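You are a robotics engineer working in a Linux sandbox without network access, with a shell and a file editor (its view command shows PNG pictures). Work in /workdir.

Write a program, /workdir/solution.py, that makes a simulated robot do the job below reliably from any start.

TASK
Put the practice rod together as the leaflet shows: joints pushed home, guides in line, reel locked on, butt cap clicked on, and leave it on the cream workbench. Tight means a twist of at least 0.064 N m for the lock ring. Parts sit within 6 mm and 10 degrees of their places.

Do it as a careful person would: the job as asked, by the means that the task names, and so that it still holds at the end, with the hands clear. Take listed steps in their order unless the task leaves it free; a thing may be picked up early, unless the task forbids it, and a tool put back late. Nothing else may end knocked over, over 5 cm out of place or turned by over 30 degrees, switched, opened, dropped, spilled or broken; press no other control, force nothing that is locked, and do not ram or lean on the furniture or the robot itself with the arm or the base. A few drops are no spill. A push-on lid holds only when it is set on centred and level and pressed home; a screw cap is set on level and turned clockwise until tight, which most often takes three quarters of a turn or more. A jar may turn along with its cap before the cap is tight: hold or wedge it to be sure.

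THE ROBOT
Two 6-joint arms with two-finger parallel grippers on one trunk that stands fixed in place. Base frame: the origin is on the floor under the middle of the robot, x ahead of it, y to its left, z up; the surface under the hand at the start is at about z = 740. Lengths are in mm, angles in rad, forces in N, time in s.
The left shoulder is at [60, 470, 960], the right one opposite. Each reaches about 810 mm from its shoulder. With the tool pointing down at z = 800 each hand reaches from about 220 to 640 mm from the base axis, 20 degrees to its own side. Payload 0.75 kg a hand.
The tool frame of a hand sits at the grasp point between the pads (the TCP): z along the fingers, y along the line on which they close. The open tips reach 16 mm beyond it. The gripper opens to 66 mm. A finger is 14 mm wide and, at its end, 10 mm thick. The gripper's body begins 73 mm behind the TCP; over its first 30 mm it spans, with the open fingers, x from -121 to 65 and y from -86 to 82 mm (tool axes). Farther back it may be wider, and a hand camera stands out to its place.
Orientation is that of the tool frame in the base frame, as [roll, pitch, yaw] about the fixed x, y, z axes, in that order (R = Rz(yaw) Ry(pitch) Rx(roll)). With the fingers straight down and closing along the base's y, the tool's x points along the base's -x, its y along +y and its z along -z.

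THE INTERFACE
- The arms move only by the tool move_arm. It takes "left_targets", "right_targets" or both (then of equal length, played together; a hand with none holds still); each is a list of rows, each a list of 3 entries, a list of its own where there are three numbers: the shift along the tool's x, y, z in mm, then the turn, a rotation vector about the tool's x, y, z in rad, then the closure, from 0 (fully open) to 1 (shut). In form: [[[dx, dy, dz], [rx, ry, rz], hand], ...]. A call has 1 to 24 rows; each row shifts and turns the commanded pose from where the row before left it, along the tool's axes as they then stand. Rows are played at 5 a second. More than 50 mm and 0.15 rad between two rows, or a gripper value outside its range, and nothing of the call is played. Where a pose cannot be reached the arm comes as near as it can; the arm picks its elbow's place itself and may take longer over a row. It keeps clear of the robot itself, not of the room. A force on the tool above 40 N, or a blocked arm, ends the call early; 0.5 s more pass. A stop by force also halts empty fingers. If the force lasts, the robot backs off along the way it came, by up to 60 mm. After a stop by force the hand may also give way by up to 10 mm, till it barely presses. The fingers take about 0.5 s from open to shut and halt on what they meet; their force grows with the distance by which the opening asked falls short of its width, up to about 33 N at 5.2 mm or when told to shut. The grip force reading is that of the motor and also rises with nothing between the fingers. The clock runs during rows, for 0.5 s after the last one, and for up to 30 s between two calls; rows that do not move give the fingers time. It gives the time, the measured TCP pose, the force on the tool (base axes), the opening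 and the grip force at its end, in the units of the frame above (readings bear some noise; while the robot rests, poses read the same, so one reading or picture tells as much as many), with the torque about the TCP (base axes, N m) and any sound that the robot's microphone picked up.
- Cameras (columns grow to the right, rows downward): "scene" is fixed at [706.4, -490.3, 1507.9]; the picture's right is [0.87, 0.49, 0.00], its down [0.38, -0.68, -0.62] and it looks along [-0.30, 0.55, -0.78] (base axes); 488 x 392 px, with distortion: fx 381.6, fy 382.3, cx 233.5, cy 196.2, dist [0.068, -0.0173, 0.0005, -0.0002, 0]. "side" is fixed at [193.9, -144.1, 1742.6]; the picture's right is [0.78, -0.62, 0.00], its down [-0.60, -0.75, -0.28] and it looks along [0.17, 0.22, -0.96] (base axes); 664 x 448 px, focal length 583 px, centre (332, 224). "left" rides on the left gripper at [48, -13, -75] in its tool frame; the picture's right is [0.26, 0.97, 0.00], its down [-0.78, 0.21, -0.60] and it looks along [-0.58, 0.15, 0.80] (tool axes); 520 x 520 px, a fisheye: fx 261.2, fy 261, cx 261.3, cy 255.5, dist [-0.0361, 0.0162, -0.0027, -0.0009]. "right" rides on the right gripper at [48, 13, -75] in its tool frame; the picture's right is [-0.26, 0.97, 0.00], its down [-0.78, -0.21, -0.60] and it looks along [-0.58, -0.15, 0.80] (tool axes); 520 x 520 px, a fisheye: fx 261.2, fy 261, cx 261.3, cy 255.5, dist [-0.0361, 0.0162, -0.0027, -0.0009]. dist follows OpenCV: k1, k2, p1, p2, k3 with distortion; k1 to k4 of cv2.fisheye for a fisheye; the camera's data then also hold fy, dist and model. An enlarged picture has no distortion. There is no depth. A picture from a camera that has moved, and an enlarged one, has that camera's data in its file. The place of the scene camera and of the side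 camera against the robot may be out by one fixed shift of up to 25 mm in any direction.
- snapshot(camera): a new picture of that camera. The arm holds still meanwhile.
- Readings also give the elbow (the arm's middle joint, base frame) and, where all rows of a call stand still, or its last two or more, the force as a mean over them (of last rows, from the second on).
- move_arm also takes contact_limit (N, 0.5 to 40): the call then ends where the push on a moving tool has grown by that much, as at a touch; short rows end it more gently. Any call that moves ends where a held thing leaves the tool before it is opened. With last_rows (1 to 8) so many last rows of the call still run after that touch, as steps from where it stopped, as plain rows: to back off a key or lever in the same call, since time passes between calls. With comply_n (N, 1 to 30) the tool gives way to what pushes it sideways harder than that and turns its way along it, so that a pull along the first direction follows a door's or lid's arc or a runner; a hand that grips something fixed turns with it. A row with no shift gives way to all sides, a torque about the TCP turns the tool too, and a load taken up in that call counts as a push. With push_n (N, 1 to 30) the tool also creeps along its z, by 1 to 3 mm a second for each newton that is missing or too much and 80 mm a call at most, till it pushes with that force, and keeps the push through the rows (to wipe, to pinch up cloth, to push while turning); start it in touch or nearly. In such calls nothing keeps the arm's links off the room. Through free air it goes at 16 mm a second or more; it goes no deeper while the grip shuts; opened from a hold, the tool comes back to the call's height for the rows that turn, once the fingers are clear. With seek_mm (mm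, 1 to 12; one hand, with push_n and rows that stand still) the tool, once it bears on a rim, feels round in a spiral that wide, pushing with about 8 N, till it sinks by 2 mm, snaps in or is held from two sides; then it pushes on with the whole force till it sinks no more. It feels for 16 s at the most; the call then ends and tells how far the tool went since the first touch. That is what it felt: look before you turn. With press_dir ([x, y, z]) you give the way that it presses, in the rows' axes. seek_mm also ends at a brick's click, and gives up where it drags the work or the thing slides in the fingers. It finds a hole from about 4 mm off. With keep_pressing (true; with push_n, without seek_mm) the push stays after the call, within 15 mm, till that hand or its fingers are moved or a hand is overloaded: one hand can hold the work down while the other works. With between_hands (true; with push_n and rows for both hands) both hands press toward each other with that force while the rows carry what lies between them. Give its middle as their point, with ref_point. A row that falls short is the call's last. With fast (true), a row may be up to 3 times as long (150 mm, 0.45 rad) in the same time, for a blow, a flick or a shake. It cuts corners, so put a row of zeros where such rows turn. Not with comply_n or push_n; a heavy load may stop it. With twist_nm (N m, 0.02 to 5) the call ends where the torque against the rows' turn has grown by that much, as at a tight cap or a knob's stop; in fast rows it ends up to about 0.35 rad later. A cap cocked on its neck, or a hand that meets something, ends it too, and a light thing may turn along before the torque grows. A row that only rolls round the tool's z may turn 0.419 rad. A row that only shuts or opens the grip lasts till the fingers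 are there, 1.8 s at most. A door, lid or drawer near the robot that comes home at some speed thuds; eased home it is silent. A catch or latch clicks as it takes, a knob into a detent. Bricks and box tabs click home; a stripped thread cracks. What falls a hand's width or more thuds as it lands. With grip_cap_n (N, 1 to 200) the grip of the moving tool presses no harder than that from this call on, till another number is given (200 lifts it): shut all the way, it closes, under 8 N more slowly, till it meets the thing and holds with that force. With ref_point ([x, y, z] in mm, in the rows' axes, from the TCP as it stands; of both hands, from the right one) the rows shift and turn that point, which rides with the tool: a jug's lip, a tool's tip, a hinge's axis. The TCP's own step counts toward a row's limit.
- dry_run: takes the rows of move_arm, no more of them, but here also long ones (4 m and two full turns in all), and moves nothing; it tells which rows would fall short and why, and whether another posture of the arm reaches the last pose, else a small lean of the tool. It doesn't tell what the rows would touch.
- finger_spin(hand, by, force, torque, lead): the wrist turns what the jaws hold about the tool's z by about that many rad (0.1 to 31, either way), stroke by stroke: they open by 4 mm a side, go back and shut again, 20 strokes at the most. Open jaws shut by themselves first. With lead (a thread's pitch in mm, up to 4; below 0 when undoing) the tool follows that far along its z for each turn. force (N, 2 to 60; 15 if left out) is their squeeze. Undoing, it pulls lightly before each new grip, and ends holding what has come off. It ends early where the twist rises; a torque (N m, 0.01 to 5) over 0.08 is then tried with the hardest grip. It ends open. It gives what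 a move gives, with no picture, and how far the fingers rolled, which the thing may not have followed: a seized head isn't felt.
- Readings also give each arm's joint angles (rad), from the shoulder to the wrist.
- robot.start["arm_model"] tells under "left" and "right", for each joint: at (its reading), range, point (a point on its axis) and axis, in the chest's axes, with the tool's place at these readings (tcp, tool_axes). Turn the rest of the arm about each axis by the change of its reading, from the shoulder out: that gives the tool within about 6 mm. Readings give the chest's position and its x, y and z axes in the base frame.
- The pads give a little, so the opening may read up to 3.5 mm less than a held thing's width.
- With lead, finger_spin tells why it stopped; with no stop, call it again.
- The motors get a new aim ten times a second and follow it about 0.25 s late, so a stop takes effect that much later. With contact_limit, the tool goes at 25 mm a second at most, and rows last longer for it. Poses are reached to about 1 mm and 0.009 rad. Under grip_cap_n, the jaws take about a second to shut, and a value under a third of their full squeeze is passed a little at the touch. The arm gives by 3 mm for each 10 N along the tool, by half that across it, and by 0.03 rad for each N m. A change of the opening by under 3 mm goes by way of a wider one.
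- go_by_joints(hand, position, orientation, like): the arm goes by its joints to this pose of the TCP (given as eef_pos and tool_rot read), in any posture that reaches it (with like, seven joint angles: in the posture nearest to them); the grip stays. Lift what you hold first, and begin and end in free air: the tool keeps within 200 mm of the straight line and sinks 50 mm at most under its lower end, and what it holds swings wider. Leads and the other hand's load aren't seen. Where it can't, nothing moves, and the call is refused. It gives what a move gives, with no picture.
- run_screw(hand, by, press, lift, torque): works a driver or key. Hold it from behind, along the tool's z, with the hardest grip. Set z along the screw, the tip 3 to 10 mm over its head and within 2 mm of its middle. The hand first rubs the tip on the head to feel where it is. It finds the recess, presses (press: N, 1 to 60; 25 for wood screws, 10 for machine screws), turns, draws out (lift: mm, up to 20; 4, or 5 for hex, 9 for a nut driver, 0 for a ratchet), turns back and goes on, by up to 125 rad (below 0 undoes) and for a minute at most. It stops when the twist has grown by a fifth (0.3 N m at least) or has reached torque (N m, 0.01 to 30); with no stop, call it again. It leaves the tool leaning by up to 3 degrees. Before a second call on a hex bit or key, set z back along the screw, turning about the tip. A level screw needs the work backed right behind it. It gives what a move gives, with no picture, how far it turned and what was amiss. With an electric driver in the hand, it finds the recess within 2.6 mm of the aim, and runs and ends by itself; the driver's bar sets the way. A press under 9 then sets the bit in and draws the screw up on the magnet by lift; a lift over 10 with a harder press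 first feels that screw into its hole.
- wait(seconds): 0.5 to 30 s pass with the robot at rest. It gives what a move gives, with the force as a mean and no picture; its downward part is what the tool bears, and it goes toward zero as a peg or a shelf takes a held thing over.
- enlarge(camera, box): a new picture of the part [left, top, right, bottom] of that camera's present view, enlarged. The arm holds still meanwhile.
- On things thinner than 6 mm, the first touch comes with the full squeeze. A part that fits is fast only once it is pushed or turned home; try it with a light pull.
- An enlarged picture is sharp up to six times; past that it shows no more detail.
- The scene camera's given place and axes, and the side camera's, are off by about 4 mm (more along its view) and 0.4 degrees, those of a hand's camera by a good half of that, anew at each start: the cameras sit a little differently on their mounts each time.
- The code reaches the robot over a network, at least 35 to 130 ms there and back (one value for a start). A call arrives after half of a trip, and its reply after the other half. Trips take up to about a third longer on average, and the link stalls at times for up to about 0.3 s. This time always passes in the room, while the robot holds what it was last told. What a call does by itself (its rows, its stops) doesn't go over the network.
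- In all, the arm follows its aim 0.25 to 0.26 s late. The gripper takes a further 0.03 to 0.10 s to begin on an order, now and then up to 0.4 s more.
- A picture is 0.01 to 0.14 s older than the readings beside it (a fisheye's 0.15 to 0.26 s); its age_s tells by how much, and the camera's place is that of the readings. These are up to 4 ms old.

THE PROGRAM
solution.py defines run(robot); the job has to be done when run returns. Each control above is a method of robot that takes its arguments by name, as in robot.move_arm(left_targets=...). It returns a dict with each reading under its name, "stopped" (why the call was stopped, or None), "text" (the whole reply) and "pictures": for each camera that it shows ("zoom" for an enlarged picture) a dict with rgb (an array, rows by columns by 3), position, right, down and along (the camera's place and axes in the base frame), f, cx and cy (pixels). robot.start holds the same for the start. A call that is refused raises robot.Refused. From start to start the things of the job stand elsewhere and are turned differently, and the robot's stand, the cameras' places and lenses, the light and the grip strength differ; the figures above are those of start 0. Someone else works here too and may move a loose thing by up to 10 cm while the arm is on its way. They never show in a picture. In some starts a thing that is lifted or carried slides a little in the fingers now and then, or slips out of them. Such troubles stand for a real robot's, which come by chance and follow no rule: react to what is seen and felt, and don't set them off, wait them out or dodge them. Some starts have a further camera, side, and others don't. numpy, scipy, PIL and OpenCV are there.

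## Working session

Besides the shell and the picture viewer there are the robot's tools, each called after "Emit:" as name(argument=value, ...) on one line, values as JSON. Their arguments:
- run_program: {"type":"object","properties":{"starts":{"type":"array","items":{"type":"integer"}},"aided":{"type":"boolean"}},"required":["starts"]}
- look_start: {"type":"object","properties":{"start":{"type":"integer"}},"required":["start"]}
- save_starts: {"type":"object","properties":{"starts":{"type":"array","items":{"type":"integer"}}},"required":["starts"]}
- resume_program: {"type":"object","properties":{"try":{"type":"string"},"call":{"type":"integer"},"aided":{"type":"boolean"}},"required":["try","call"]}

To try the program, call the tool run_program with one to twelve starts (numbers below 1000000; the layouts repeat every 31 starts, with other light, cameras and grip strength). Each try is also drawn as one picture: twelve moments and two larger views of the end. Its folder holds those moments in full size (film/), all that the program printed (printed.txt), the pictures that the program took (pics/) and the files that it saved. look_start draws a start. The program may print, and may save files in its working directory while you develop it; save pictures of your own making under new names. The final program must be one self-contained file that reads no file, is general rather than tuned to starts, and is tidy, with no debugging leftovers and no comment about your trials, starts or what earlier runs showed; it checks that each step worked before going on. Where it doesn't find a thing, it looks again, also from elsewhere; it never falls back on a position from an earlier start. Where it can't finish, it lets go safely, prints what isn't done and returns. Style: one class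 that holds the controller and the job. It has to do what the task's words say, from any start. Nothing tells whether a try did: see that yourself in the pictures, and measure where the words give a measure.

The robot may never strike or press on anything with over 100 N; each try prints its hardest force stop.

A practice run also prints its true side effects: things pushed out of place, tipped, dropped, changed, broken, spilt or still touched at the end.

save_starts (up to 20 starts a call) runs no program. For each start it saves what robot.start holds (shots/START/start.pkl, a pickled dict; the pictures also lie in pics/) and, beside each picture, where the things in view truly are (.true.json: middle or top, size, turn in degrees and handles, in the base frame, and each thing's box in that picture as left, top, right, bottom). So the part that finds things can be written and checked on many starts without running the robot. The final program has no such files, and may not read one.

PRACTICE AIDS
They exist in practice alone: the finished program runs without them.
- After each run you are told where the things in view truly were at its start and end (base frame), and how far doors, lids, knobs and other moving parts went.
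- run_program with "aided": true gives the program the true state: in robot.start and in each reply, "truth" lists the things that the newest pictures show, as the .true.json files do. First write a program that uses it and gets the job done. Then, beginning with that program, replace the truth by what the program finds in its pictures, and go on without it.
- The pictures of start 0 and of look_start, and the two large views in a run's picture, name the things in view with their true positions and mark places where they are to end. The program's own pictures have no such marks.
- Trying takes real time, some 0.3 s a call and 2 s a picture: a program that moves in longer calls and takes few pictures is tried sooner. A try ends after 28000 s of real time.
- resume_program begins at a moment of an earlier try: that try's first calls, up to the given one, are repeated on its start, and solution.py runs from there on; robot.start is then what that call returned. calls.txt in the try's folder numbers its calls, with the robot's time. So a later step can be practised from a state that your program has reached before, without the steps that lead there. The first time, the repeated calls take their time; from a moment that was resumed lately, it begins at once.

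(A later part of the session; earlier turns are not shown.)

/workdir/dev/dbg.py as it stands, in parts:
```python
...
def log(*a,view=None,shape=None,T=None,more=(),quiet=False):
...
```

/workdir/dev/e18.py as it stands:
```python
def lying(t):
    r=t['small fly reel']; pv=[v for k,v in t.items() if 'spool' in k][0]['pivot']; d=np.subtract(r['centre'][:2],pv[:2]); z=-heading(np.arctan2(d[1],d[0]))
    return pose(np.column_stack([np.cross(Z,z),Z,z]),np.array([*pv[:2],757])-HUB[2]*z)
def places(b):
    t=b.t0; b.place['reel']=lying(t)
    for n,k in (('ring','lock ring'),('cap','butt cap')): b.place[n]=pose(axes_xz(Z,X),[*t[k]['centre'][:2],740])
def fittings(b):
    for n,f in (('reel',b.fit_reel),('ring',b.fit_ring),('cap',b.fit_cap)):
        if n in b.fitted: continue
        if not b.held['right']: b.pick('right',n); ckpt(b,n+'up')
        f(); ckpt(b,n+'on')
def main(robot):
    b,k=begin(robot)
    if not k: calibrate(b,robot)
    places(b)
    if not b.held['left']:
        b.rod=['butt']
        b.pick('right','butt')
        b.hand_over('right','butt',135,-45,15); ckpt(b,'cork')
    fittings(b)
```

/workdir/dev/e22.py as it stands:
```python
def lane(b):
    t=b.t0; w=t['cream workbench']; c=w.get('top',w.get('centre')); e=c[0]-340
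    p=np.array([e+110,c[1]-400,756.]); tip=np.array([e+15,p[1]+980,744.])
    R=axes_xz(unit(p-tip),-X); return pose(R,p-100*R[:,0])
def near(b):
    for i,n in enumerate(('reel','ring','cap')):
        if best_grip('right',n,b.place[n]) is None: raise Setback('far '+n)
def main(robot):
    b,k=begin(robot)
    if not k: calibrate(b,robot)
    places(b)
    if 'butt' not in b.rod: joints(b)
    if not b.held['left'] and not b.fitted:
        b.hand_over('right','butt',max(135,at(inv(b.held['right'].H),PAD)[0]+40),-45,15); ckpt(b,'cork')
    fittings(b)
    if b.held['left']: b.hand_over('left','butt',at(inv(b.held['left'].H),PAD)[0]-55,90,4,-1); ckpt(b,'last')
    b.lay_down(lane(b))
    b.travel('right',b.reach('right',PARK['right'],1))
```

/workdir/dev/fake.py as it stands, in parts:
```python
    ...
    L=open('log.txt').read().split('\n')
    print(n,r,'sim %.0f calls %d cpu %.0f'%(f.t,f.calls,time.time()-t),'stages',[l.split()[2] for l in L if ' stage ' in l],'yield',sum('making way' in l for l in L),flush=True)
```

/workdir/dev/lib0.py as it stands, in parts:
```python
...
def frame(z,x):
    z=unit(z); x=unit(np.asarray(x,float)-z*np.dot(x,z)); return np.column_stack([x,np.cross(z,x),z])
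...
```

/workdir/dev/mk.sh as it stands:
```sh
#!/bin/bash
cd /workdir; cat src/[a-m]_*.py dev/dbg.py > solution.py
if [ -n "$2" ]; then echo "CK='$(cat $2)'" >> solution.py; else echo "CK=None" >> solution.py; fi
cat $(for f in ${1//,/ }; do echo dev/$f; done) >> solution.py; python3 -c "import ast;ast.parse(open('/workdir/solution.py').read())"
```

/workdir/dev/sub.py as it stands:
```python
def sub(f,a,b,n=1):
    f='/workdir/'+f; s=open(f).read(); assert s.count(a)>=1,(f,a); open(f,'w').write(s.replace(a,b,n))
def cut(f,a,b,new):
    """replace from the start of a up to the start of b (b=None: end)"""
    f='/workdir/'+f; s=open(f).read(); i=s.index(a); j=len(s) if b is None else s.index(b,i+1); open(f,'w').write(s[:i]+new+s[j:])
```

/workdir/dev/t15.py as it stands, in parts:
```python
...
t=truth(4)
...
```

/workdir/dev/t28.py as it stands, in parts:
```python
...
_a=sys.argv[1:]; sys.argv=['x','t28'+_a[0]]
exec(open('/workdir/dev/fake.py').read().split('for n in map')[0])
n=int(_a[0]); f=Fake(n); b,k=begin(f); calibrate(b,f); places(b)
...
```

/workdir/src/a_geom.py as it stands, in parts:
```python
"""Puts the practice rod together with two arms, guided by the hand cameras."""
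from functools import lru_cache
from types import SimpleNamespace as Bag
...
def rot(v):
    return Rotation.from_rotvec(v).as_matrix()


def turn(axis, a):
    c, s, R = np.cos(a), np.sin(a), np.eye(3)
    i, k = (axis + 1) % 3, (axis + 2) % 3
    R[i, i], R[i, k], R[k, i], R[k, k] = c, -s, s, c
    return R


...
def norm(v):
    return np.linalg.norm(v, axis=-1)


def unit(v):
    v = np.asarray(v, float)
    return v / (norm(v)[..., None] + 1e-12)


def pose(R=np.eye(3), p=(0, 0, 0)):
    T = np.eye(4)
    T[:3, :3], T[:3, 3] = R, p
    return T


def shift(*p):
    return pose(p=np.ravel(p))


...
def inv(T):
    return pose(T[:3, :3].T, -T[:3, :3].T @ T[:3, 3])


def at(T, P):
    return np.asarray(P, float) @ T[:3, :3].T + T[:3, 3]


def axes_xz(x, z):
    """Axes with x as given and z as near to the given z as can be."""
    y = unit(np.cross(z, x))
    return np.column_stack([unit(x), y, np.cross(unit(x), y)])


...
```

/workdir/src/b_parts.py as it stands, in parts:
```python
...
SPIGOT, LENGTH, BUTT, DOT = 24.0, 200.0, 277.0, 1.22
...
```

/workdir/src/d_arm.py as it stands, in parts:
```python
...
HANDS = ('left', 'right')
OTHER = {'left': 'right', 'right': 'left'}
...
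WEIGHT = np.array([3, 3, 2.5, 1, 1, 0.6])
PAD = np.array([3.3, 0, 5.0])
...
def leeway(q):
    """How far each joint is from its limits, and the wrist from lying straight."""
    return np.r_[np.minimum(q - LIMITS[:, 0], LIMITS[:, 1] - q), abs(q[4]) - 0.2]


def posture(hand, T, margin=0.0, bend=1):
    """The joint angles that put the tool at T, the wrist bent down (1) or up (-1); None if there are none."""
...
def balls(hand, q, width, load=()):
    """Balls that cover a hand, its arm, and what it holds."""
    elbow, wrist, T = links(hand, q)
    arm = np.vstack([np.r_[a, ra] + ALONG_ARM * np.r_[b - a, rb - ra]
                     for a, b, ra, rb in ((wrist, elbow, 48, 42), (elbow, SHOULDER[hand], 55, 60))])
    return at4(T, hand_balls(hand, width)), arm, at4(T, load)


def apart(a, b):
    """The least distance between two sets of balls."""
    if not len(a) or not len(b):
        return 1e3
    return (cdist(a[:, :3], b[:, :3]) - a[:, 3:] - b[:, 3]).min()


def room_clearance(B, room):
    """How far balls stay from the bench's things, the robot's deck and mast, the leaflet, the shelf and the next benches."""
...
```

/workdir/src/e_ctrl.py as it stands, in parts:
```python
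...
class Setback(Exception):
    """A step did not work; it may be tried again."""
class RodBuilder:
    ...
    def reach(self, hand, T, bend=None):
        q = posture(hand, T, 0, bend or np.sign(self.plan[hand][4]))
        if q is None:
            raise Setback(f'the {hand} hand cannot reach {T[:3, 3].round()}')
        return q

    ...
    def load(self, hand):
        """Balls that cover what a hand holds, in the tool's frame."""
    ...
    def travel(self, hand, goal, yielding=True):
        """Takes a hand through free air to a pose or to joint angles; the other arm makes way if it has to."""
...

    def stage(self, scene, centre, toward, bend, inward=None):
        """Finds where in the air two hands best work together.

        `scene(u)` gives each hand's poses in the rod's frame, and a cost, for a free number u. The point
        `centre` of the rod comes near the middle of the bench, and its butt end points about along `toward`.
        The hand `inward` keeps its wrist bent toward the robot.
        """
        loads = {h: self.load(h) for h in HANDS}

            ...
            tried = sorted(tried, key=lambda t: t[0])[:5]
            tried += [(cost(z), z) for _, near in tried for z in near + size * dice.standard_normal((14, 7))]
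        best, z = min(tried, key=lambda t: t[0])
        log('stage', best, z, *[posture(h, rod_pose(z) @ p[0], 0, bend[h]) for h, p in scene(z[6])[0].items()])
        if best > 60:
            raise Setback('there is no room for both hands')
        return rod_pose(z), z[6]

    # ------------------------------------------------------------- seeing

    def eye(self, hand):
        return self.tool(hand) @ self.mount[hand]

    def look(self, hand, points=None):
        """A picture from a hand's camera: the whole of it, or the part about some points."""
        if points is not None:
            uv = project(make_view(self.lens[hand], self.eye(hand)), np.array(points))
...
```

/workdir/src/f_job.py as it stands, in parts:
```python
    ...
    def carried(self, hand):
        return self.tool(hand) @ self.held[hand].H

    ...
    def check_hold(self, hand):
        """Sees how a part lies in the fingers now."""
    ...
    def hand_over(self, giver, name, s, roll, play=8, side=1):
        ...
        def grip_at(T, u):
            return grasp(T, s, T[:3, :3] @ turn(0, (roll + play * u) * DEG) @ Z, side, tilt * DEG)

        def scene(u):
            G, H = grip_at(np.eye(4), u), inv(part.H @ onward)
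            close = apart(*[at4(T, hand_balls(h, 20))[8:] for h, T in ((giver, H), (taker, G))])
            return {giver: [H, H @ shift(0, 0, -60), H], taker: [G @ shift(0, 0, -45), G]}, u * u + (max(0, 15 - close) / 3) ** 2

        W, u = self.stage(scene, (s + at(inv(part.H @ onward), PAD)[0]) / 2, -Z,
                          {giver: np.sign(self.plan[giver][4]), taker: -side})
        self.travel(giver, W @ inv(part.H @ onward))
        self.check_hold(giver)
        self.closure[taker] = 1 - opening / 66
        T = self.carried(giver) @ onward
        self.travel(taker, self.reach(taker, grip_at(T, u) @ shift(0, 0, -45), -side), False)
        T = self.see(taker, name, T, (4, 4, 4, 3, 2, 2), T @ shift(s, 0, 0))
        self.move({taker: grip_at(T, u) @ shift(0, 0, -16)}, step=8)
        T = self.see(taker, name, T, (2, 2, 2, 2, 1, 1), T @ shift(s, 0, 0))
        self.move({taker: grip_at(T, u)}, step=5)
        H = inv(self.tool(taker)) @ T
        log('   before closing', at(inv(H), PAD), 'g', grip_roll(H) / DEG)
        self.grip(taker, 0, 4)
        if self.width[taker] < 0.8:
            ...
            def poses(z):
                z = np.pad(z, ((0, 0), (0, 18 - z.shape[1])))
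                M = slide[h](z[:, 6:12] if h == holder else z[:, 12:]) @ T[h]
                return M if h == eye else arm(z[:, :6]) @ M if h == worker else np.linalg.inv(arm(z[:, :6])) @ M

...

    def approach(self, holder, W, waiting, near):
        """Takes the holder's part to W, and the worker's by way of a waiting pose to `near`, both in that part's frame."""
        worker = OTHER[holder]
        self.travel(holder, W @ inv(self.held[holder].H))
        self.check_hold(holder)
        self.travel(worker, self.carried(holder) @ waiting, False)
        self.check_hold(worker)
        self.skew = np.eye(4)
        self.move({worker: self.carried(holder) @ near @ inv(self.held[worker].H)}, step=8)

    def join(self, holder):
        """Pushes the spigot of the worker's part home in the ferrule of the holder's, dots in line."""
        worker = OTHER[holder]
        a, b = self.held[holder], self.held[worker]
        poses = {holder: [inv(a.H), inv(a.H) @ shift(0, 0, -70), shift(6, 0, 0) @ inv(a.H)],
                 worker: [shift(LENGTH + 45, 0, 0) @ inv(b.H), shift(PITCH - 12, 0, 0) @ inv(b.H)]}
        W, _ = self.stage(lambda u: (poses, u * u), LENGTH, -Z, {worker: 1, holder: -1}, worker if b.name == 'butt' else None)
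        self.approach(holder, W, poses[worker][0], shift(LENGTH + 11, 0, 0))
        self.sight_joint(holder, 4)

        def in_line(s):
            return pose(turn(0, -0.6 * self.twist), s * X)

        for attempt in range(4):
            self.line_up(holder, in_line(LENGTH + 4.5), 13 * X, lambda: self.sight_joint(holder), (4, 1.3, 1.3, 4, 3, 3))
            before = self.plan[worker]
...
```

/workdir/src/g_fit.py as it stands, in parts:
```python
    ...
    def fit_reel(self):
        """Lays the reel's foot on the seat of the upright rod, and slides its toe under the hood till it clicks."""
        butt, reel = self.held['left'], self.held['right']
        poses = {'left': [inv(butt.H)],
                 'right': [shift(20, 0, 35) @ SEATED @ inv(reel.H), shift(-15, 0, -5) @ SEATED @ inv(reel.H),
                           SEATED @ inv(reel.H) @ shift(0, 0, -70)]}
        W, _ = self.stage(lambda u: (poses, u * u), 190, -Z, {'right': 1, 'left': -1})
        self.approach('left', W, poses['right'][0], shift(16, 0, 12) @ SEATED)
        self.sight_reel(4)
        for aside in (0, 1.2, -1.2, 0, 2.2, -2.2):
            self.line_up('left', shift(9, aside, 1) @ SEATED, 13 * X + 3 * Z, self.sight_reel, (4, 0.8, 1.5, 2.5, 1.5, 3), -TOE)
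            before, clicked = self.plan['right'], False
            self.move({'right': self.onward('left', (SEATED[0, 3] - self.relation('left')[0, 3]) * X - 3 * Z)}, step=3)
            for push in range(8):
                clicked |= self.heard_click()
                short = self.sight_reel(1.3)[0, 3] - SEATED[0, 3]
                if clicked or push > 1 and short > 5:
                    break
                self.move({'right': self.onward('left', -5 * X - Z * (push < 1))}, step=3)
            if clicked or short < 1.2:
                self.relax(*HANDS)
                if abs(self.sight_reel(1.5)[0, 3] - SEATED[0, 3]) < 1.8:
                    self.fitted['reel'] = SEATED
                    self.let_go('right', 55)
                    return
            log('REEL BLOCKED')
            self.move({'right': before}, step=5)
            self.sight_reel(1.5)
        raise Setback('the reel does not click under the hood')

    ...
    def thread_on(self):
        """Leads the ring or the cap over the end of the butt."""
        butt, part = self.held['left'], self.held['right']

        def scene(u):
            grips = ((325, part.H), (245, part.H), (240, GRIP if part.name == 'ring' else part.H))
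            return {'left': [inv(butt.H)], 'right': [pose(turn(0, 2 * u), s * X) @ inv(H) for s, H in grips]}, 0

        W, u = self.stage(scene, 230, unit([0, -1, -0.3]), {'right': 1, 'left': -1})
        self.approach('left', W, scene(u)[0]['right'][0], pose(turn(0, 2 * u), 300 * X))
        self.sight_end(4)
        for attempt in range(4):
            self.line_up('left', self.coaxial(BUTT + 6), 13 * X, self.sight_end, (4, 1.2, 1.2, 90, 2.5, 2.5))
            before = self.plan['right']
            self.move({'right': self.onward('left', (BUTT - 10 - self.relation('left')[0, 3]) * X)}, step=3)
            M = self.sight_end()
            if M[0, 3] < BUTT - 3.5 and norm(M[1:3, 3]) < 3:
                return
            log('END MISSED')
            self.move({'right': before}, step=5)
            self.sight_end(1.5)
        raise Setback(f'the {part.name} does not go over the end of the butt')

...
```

```bash
cd /workdir; cut -c1-220 runs/036_start8/log.txt | head -20; cut -c1-300 runs/036_start8/texts.txt; awk '$1>640 && $1<670' runs/032_start8/log.txt | cut -c1-200 | grep -E "stage|travel|CKPT|held"; tail -5 runs/036_start8/calls.txt | cut -c1-200
```

```text
 651.4  stage 5.49 [ 1.55 -0.76  0.17 -0.35  0.36 -1.16  1.61] [-0.99  0.51  1.69 -0.92 -0.85 -0.65] [0.26 0.66 1.8  1.95 1.52 1.32]
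 651.4  travel left 3 [ 33. 104.  43.  92.]
 661.7 [1] see left butt 0.45 0.13 501 [ 0.27 -1.56 -0.22  0.06 -0.48 -1.08]
 661.7 [2] see left butt 0.41 0.13 546 [ 0.2  -1.57 -0.02 -0.64 -8.28 -3.  ]
 661.7 [3] see left butt 0.21 0.44 385 [-14.73  28.55   4.48  -4.62  -4.46 -25.53]
 661.7  CRASH Traceback (most recent call last):
  File "solution.py", line 1546, in run
    try: main(robot)
         ~~~~^^^^^^^
  File "solution.py", line 1611, in main
    fittings(b)
    ~~~~~~~~^^^
  File "solution.py", line 1587, in fittings
    f(); ckpt(b,n+'on')
    ~^^
  File "solution.py", line 1425, in fit_ring
    self.thread_on()
    ~~~~~~~~~~~~~~^^
  File "solution.py", line 1347, in thread_on
    self.approach('left', W, scene(u)[0]['right'][0], pose(turn(0, 2 * u), 300 * X))
427 move_arm {} clock: 655.5 | left joints allow a turn about the tool's z of: [3.491, -2.443]
428 move_arm {} clock: 660.9 | left joints allow a turn about the tool's z of: [3.665, -2.443]
429 move_arm {} clock: 661.7 | left joints allow a turn about the tool's z of: [3.665, -2.443]
430 snapshot {'camera': 'left'} taken
 651.4     held at [15.55  0.02 -4.26] dir [-0.02  0.02 -1.  ] g 36.70 w 27.90
 651.4  CKPT ringup 426
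 651.4  stage 5.48 [ 1.48 -0.69  0.21 -0.23  0.22 -1.11  1.66] [-0.99  0.52  1.73 -0.84 -0.94 -0.67] [0.27 0.69 1.78 1.96 1.55 1.13]
 651.4  travel left 3 [ 33. 104.  44. 106.]
 661.3     held at [144.2   -0.09  -0.25] dir [0.95 0.   0.31] g -41.13 w 24.30
 661.3  travel right 3 [40. 41. 28. 34.]
 668.8     held at [15.42 -0.02 -4.17] dir [-0.02  0.02 -1.  ] g 40.97 w 28.00
426 650.3 s snapshot
427 655.5 s move_arm
428 660.9 s move_arm
429 661.7 s move_arm
430 661.7 s snapshot
```

View /workdir/runs/036_start8/film.png

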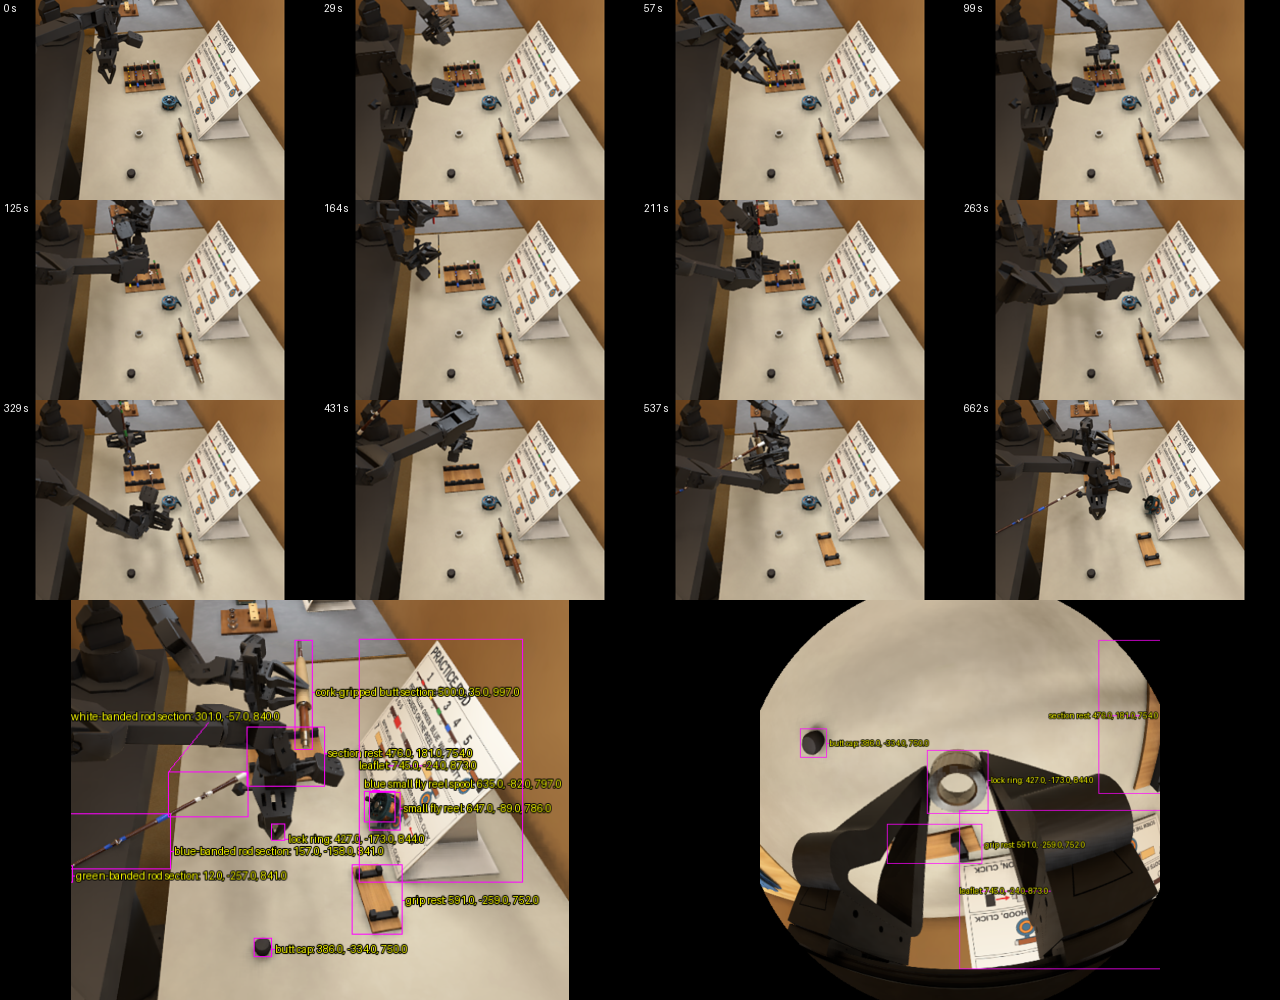

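```bash
cd /workdir
cd dev; python3 - <<'E'
from sub import *
cut('src/e_ctrl.py','    def stage(','    # ------------------------------------------------------------- seeing','''    def stage(self, scene, centre, toward):
        """Finds where in the air two hands best work together, and gives each hand's first posture there.

        `scene(u)` gives each hand's poses in the rod's frame, and a cost, for a free number u. The point
        `centre` of the rod comes near the middle of the bench, and its butt end points about along `toward`.
        """
        loads = {h: self.load(h) for h in HANDS}

        def strain(hand, way):
            if any(q is None for q in way) or np.ptp(way, axis=0).max() > 1.5:
                return 1e6
            edge = np.min([leeway(q) for q in way], 0) - [0, 0, 0.3, 0, -0.15, 0, 0.1]
            far = norm((way[0] - self.plan[hand]) * WEIGHT) + (way[0][4] * self.plan[hand][4] < 0)
            return 60 * (np.maximum(0.35 - edge, 0) ** 2).sum() + max(0.2, len(loads[hand]) / 60) * far

        def trial(z):
            R = axes_xz(toward, -X) @ rot([0, 0.2 * z[3], 0.2 * z[4]]) @ turn(0, z[5] * 2)
            W = pose(R, [410, 0, 980] + z[:3] * [50, 70, 60]) @ shift(-centre, 0, 0)
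            (poses, cost), ways = scene(z[6]), {}
            for h in poses:
                ways[h] = min(([posture(h, W @ T, 0.06, bend) for T in poses[h]] for bend in (1, -1)), key=partial(strain, h))
                cost += strain(h, ways[h]) + len(loads[h]) / 8 * (np.cross(W[:3, 0], Z) @ (W @ poses[h][0])[:3, 1]) ** 2
            for k in (0, -1) if cost < 1e6 else ():
                (body_a, arm_a, load_a), (body_b, arm_b, load_b) = (balls(h, ways[h][k], 20, loads[h]) for h in poses)
                bodies = np.vstack([body_a, body_b, load_a, load_b])
                room = [room_clearance(np.vstack([bodies, arm_a[:-3], arm_b[:-3]]), self.room), apart(arm_a, arm_b),
                        apart(arm_a[1:], np.vstack([body_b, load_a, load_b])),
                        apart(arm_b[1:], np.vstack([body_a, load_a, load_b]))]
                cost += (np.maximum(40 - np.array(room), 0) ** 2).sum() / 150
            return Bag(z=z, u=z[6], cost=cost + 0.25 * z[:5] @ z[:5], **{h: way[0] for h, way in ways.items()})

        dice = np.random.default_rng(3)
        tried = [trial(z) for z in dice.standard_normal((500, 7))]
        for size in (0.4, 0.3, 0.2, 0.12, 0.08):
            tried = sorted(tried, key=lambda t: t.cost)[:5]
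            tried += [trial(z) for near in tried for z in near.z + size * dice.standard_normal((14, 7))]
        best = min(tried, key=lambda t: t.cost)
        log('stage', best.cost, best.z, best.left, best.right)
        if best.cost > 60:
            raise Setback('there is no room for both hands')
        return vars(best)

''')
sub('src/a_geom.py','import lru_cache','import lru_cache, partial')
sub('src/f_job.py','''        W, u = self.stage(scene, (s + at(inv(part.H @ onward), PAD)[0]) / 2, -Z,
                          {giver: np.sign(self.plan[giver][4]), taker: -side})
        self.travel(giver, W @ inv(part.H @ onward))
''','''        staged = self.stage(scene, (s + at(inv(part.H @ onward), PAD)[0]) / 2, -Z)
        self.travel(giver, staged[giver])
''')
sub('src/f_job.py','''        T = self.carried(giver) @ onward
        self.travel(taker, self.reach(taker, grip_at(T, u) @ shift(0, 0, -45), -side), False)''','''        T, u = self.carried(giver) @ onward, staged['u']
        self.travel(taker, self.reach(taker, grip_at(T, u) @ shift(0, 0, -45), np.sign(staged[taker][4])), False)''')
sub('src/f_job.py','''    def approach(self, holder, W, waiting, near):
        """Takes the holder's part to W, and the worker's by way of a waiting pose to `near`, both in that part's frame."""
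        worker = OTHER[holder]
        self.travel(holder, W @ inv(self.held[holder].H))
        self.check_hold(holder)
        self.travel(worker, self.carried(holder) @ waiting, False)
''','''    def approach(self, holder, staged, waiting, near):
        """Takes the holder to its stage, and the worker's part by way of a waiting pose to `near`, in the rod's frame."""
        worker = OTHER[holder]
        self.travel(holder, staged[holder])
        self.check_hold(holder)
        self.travel(worker, self.reach(worker, self.carried(holder) @ waiting, np.sign(staged[worker][4])), False)
''')
sub('src/f_job.py','''        W, _ = self.stage(lambda u: (poses, u * u), LENGTH, -Z, {worker: 1, holder: -1}, worker if b.name == 'butt' else None)
        self.approach(holder, W, poses''','''        self.approach(holder, self.stage(lambda u: (poses, u * u), LENGTH, -Z), poses''')
sub('src/g_fit.py','''        W, _ = self.stage(lambda u: (poses, u * u), 190, -Z, {'right': 1, 'left': -1})
        self.approach('left', W, poses''','''        self.approach('left', self.stage(lambda u: (poses, u * u), 190, -Z), poses''')
sub('src/g_fit.py','''        W, u = self.stage(scene, 230, unit([0, -1, -0.3]), {'right': 1, 'left': -1})
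        self.approach('left', W, scene(u)[0]['right'][0], pose(turn(0, 2 * u), 300 * X))''','''        staged = self.stage(scene, 230, unit([0, -1, -0.3]))
        self.approach('left', staged, scene(staged['u'])[0]['right'][0], pose(turn(0, 2 * staged['u']), 300 * X))''')
sub('dev/fake.py',"'yield',sum('making way' in l for l in L)","'park',sum('making way' in l for l in L),'bent',sum(' bent ' in l for l in L),'vias',sum(int(l.split()[3])-2 for l in L if ' travel ' in l)")
sub('dev/fake.py',"'stages',[l.split()[2] for l in L if ' stage ' in l]","'stages',' '.join('%.0f'%float(l.split()[2]) for l in L if ' stage ' in l)")
E
cd ..; dev/mk.sh e15.py,e18.py,e22.py; cd dev; python3 fake.py 3 4 5 8 11 2>&1 | cut -c1-160 & python3 fake.py 22 23 25 28 30 2>&1 | cut -c1-160; wait; grep -E "stage|bent" /tmp/fk22/log.txt | sed -E 's/\[[^]]*\] //' | cut -c1-150
```

```text
CRASH Setback('there is no free way for the left hand [[280.6  116.87]\n [202.94  90.74]]')
3 Setback('there is no free way for the left hand [[280.6  116.87]\n [202.94  90.74]]') sim 489 calls 228 cpu 33 stages 2 3 1 2 1 4 1 4 2 5 4 1 2 6 park 1 bent 
CRASH Setback('there is no free way for the left hand [[309.66  85.91]\n [211.43  82.72]]')
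4 Setback('there is no free way for the left hand [[309.66  85.91]\n [211.43  82.72]]') sim 493 calls 225 cpu 34 stages 2 3 1 2 1 2 1 4 2 5 4 1 2 6 park 1 bent 
CRASH Setback('there is no free way for the left hand [[252.1  101.58]\n [200.56 110.26]]')
5 Setback('there is no free way for the left hand [[252.1  101.58]\n [200.56 110.26]]') sim 497 calls 230 cpu 34 stages 2 3 1 2 1 4 1 4 2 5 5 1 1 6 park 1 bent 
8 ok sim 679 calls 309 cpu 32 stages 2 3 1 2 1 4 1 4 2 5 4 1 2 4 3 2 park 1 bent 2 vias 24
CRASH Setback('there is no free way for the left hand [[280.   104.55]\n [275.25 110.55]]')
11 Setback('there is no free way for the left hand [[280.   104.55]\n [275.25 110.55]]') sim 494 calls 227 cpu 29 stages 1 3 1 2 1 3 1 4 2 5 4 1 2 6 park 1 bent
22 ok sim 692 calls 315 cpu 36 stages 2 3 1 2 1 4 1 4 2 5 4 1 1 5 3 2 park 1 bent 2 vias 23
CRASH Setback('there is no free way for the left hand [[270.58 123.47]\n [210.7   78.61]]')
23 Setback('there is no free way for the left hand [[270.58 123.47]\n [210.7   78.61]]') sim 485 calls 226 cpu 31 stages 2 3 1 2 0 4 1 4 2 5 4 1 2 6 park 1 bent
CRASH Setback('there is no free way for the left hand [[324.19  75.76]\n [258.16 106.81]]')
25 Setback('there is no free way for the left hand [[324.19  75.76]\n [258.16 106.81]]') sim 488 calls 229 cpu 46 stages 2 3 1 2 1 4 1 4 2 5 4 2 1 6 park 1 bent
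28 ok sim 673 calls 308 cpu 32 stages 2 3 1 2 1 4 1 4 2 5 4 1 2 5 3 2 park 1 bent 2 vias 20
CRASH Setback('there is no free way for the left hand [[428.27 105.04]\n [254.66 112.06]]')
30 Setback('there is no free way for the left hand [[428.27 105.04]\n [254.66 112.06]]') sim 489 calls 228 cpu 30 stages 2 3 1 2 1 4 1 3 2 5 4 1 2 6 park 1 bent
  82.6  stage 1.59 [-0.65  0.79  1.21 -1.56  1.57 -1.14] [ 0.54  0.63  1.56  1.41  1.35 -2.17]
 120.4  stage 2.60 [-0.66  0.7   1.81 -2.52  1.38 -0.28] [ 1.25  0.73  0.69 -1.33  1.43  1.48]
 152.6  stage 0.83 [-0.64  0.56  1.83 -2.3   1.42 -0.59] [ 1.28  0.42  1.8  -1.82  0.83  2.26]
 181.2  stage 1.53 [-0.57  0.74  1.63 -1.99  1.46 -0.72] [ 1.23  0.34  1.44 -1.47  0.94  1.82]
 201.6  stage 0.67 [-0.62  0.7   1.59 -2.09  1.47 -0.8 ] [ 1.2   0.42  1.98 -2.19  0.77  2.6 ]
 230.8  stage 3.58 [-0.65  0.86  1.45 -1.92  1.65 -0.87] [ 0.65  0.33  1.44 -1.71 -1.17  1.44]
 234.4  bent right None
 259.2  stage 0.97 [-0.63  0.72  1.55 -2.13  1.36 -0.76] [ 0.86  0.42  2.1  -0.22 -0.76  0.19]
 286.6  stage 3.48 [-0.54  0.89  1.38 -1.7   1.84 -1.06] [ 0.68  0.56  1.15 -1.63 -1.26  1.45]
 310.2  stage 2.19 [-0.61  0.8   1.48 -1.77  1.86 -1.02] [ 0.62  0.48  1.03 -1.74 -1.44  1.68]
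 321.8  stage 4.69 [-1.34  0.87  1.21  1.25  1.58 -1.98] [ 1.21  0.42  1.11 -1.2   1.03  1.46]
 330.2  bent right None
 368.0  stage 4.30 [-1.27  0.55  0.93  1.47  1.36 -1.41] [0.61 0.86 1.26 2.09 1.47 0.73]
 391.6  stage 1.41 [-0.52  0.62  1.38 -1.45  1.32  1.95] [0.6  0.75 1.37 1.99 1.52 1.02]
 440.2  stage 1.74 [-0.59  0.66  1.12 -1.39  1.19  1.7 ] [0.55 0.67 1.9  2.03 1.52 1.62]
 483.4  stage 6.45 [-1.06  0.27  1.95  1.93  0.94  2.65] [ 0.41  0.71  1.73  2.01  1.54 -0.62]
```

```bash
cd /workdir/dev; python3 - <<'E'
from sub import *
sub('src/e_ctrl.py','''            far = norm((way[0] - self.plan[hand]) * WEIGHT) + (way[0][4] * self.plan[hand][4] < 0)
''','''            d = way[0] - self.plan[hand]
            far = np.hypot(norm(d * WEIGHT), d[3] + d[5]) + 0.5 * (way[0][4] * self.plan[hand][4] < 0)
''')
E
cd ..; dev/mk.sh e15.py,e18.py,e22.py; cd dev; python3 fake.py 3 4 5 8 11 2>&1 | cut -c1-160 & python3 fake.py 22 23 25 28 30 2>&1 | cut -c1-160; wait; grep -E "stage|bent" /tmp/fk22/log.txt | sed -E 's/\[[^]]*\] //' | cut -c1-150 | tail -12
```

```text
3 ok sim 672 calls 312 cpu 26 stages 2 3 1 3 1 4 1 4 2 4 4 1 2 5 3 2 park 1 bent 6 vias 24
4 ok sim 695 calls 322 cpu 26 stages 2 3 1 2 1 4 1 4 2 4 4 1 2 5 3 2 park 1 bent 10 vias 22
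5 ok sim 673 calls 310 cpu 23 stages 2 3 1 2 1 4 1 4 2 4 5 1 2 4 3 2 park 0 bent 4 vias 24
8 ok sim 679 calls 312 cpu 29 stages 2 3 1 2 1 4 1 4 2 4 4 1 2 4 3 2 park 0 bent 4 vias 26
11 ok sim 674 calls 316 cpu 33 stages 2 3 1 2 1 4 1 4 2 4 5 1 2 5 3 2 park 1 bent 6 vias 25
22 ok sim 683 calls 318 cpu 27 stages 2 3 1 2 1 2 1 3 2 4 4 2 1 5 3 2 park 1 bent 6 vias 20
23 ok sim 692 calls 325 cpu 26 stages 2 3 1 2 1 2 1 3 2 5 5 1 2 5 3 2 park 1 bent 10 vias 19
25 ok sim 673 calls 316 cpu 28 stages 2 3 1 2 1 4 1 4 2 4 4 2 2 5 3 2 park 1 bent 4 vias 24
28 ok sim 678 calls 319 cpu 31 stages 2 3 1 2 1 4 1 4 2 4 4 2 2 4 3 2 park 0 bent 6 vias 24
30 ok sim 675 calls 316 cpu 29 stages 2 3 1 2 1 4 1 4 2 4 5 2 3 6 3 2 park 0 bent 4 vias 22
 284.8  stage 4.09 [-0.55  0.87  1.42 -1.72  1.84 -1.04] [ 0.69  0.55  1.15 -1.64 -1.27  1.47]
 310.2  stage 2.13 [-0.61  0.84  1.39 -1.74  1.89 -1.05] [ 0.62  0.42  1.1  -1.76 -1.39  1.66]
 321.6  stage 4.30 [-1.36  0.87  1.26  1.28  1.57 -2.05] [ 1.25  0.41  1.16 -1.27  1.07  1.53]
 328.8  bent right None
 369.4  stage 4.55 [-1.26  0.5   0.95  1.38  1.26 -1.38] [0.62 0.73 1.5  2.17 1.42 0.65]
 393.4  stage 1.54 [-0.52  0.76  1.01 -1.23  1.56  1.83] [0.65 0.65 1.56 2.13 1.46 0.72]
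 439.8  stage 2.62 [-0.44  0.47  1.49 -1.39  1.39  1.94] [ 0.79  0.76  1.74 -0.92 -1.36 -1.53]
 447.2  bent right None
 467.8  bent right None
 479.0  stage 5.51 [-0.47  0.8   0.97 -1.66  2.04  2.7 ] [0.48 0.85 1.5  2.08 1.78 0.02]
 609.0  stage 2.75 [-0.46  0.81  0.94 -1.63  2.07  2.72] [ 0.48  0.83  1.52  2.07  1.76 -0.26]
 627.0  stage 1.75 [-0.59  0.89  0.93 -1.33  1.54  1.9 ] [0.51 0.55 1.58 1.74 1.33 0.95]
```

```bash
cd /workdir; sed -i "s/for aside in (0, 1.2, -1.2, 0, 2.2, -2.2):/for aside in (0.6, 1.5, -0.6, 0.6, 2.4, -1.6):/" src/g_fit.py; dev/mk.sh e15.py,e18.py,e22.py
```

```text
(no output)
```

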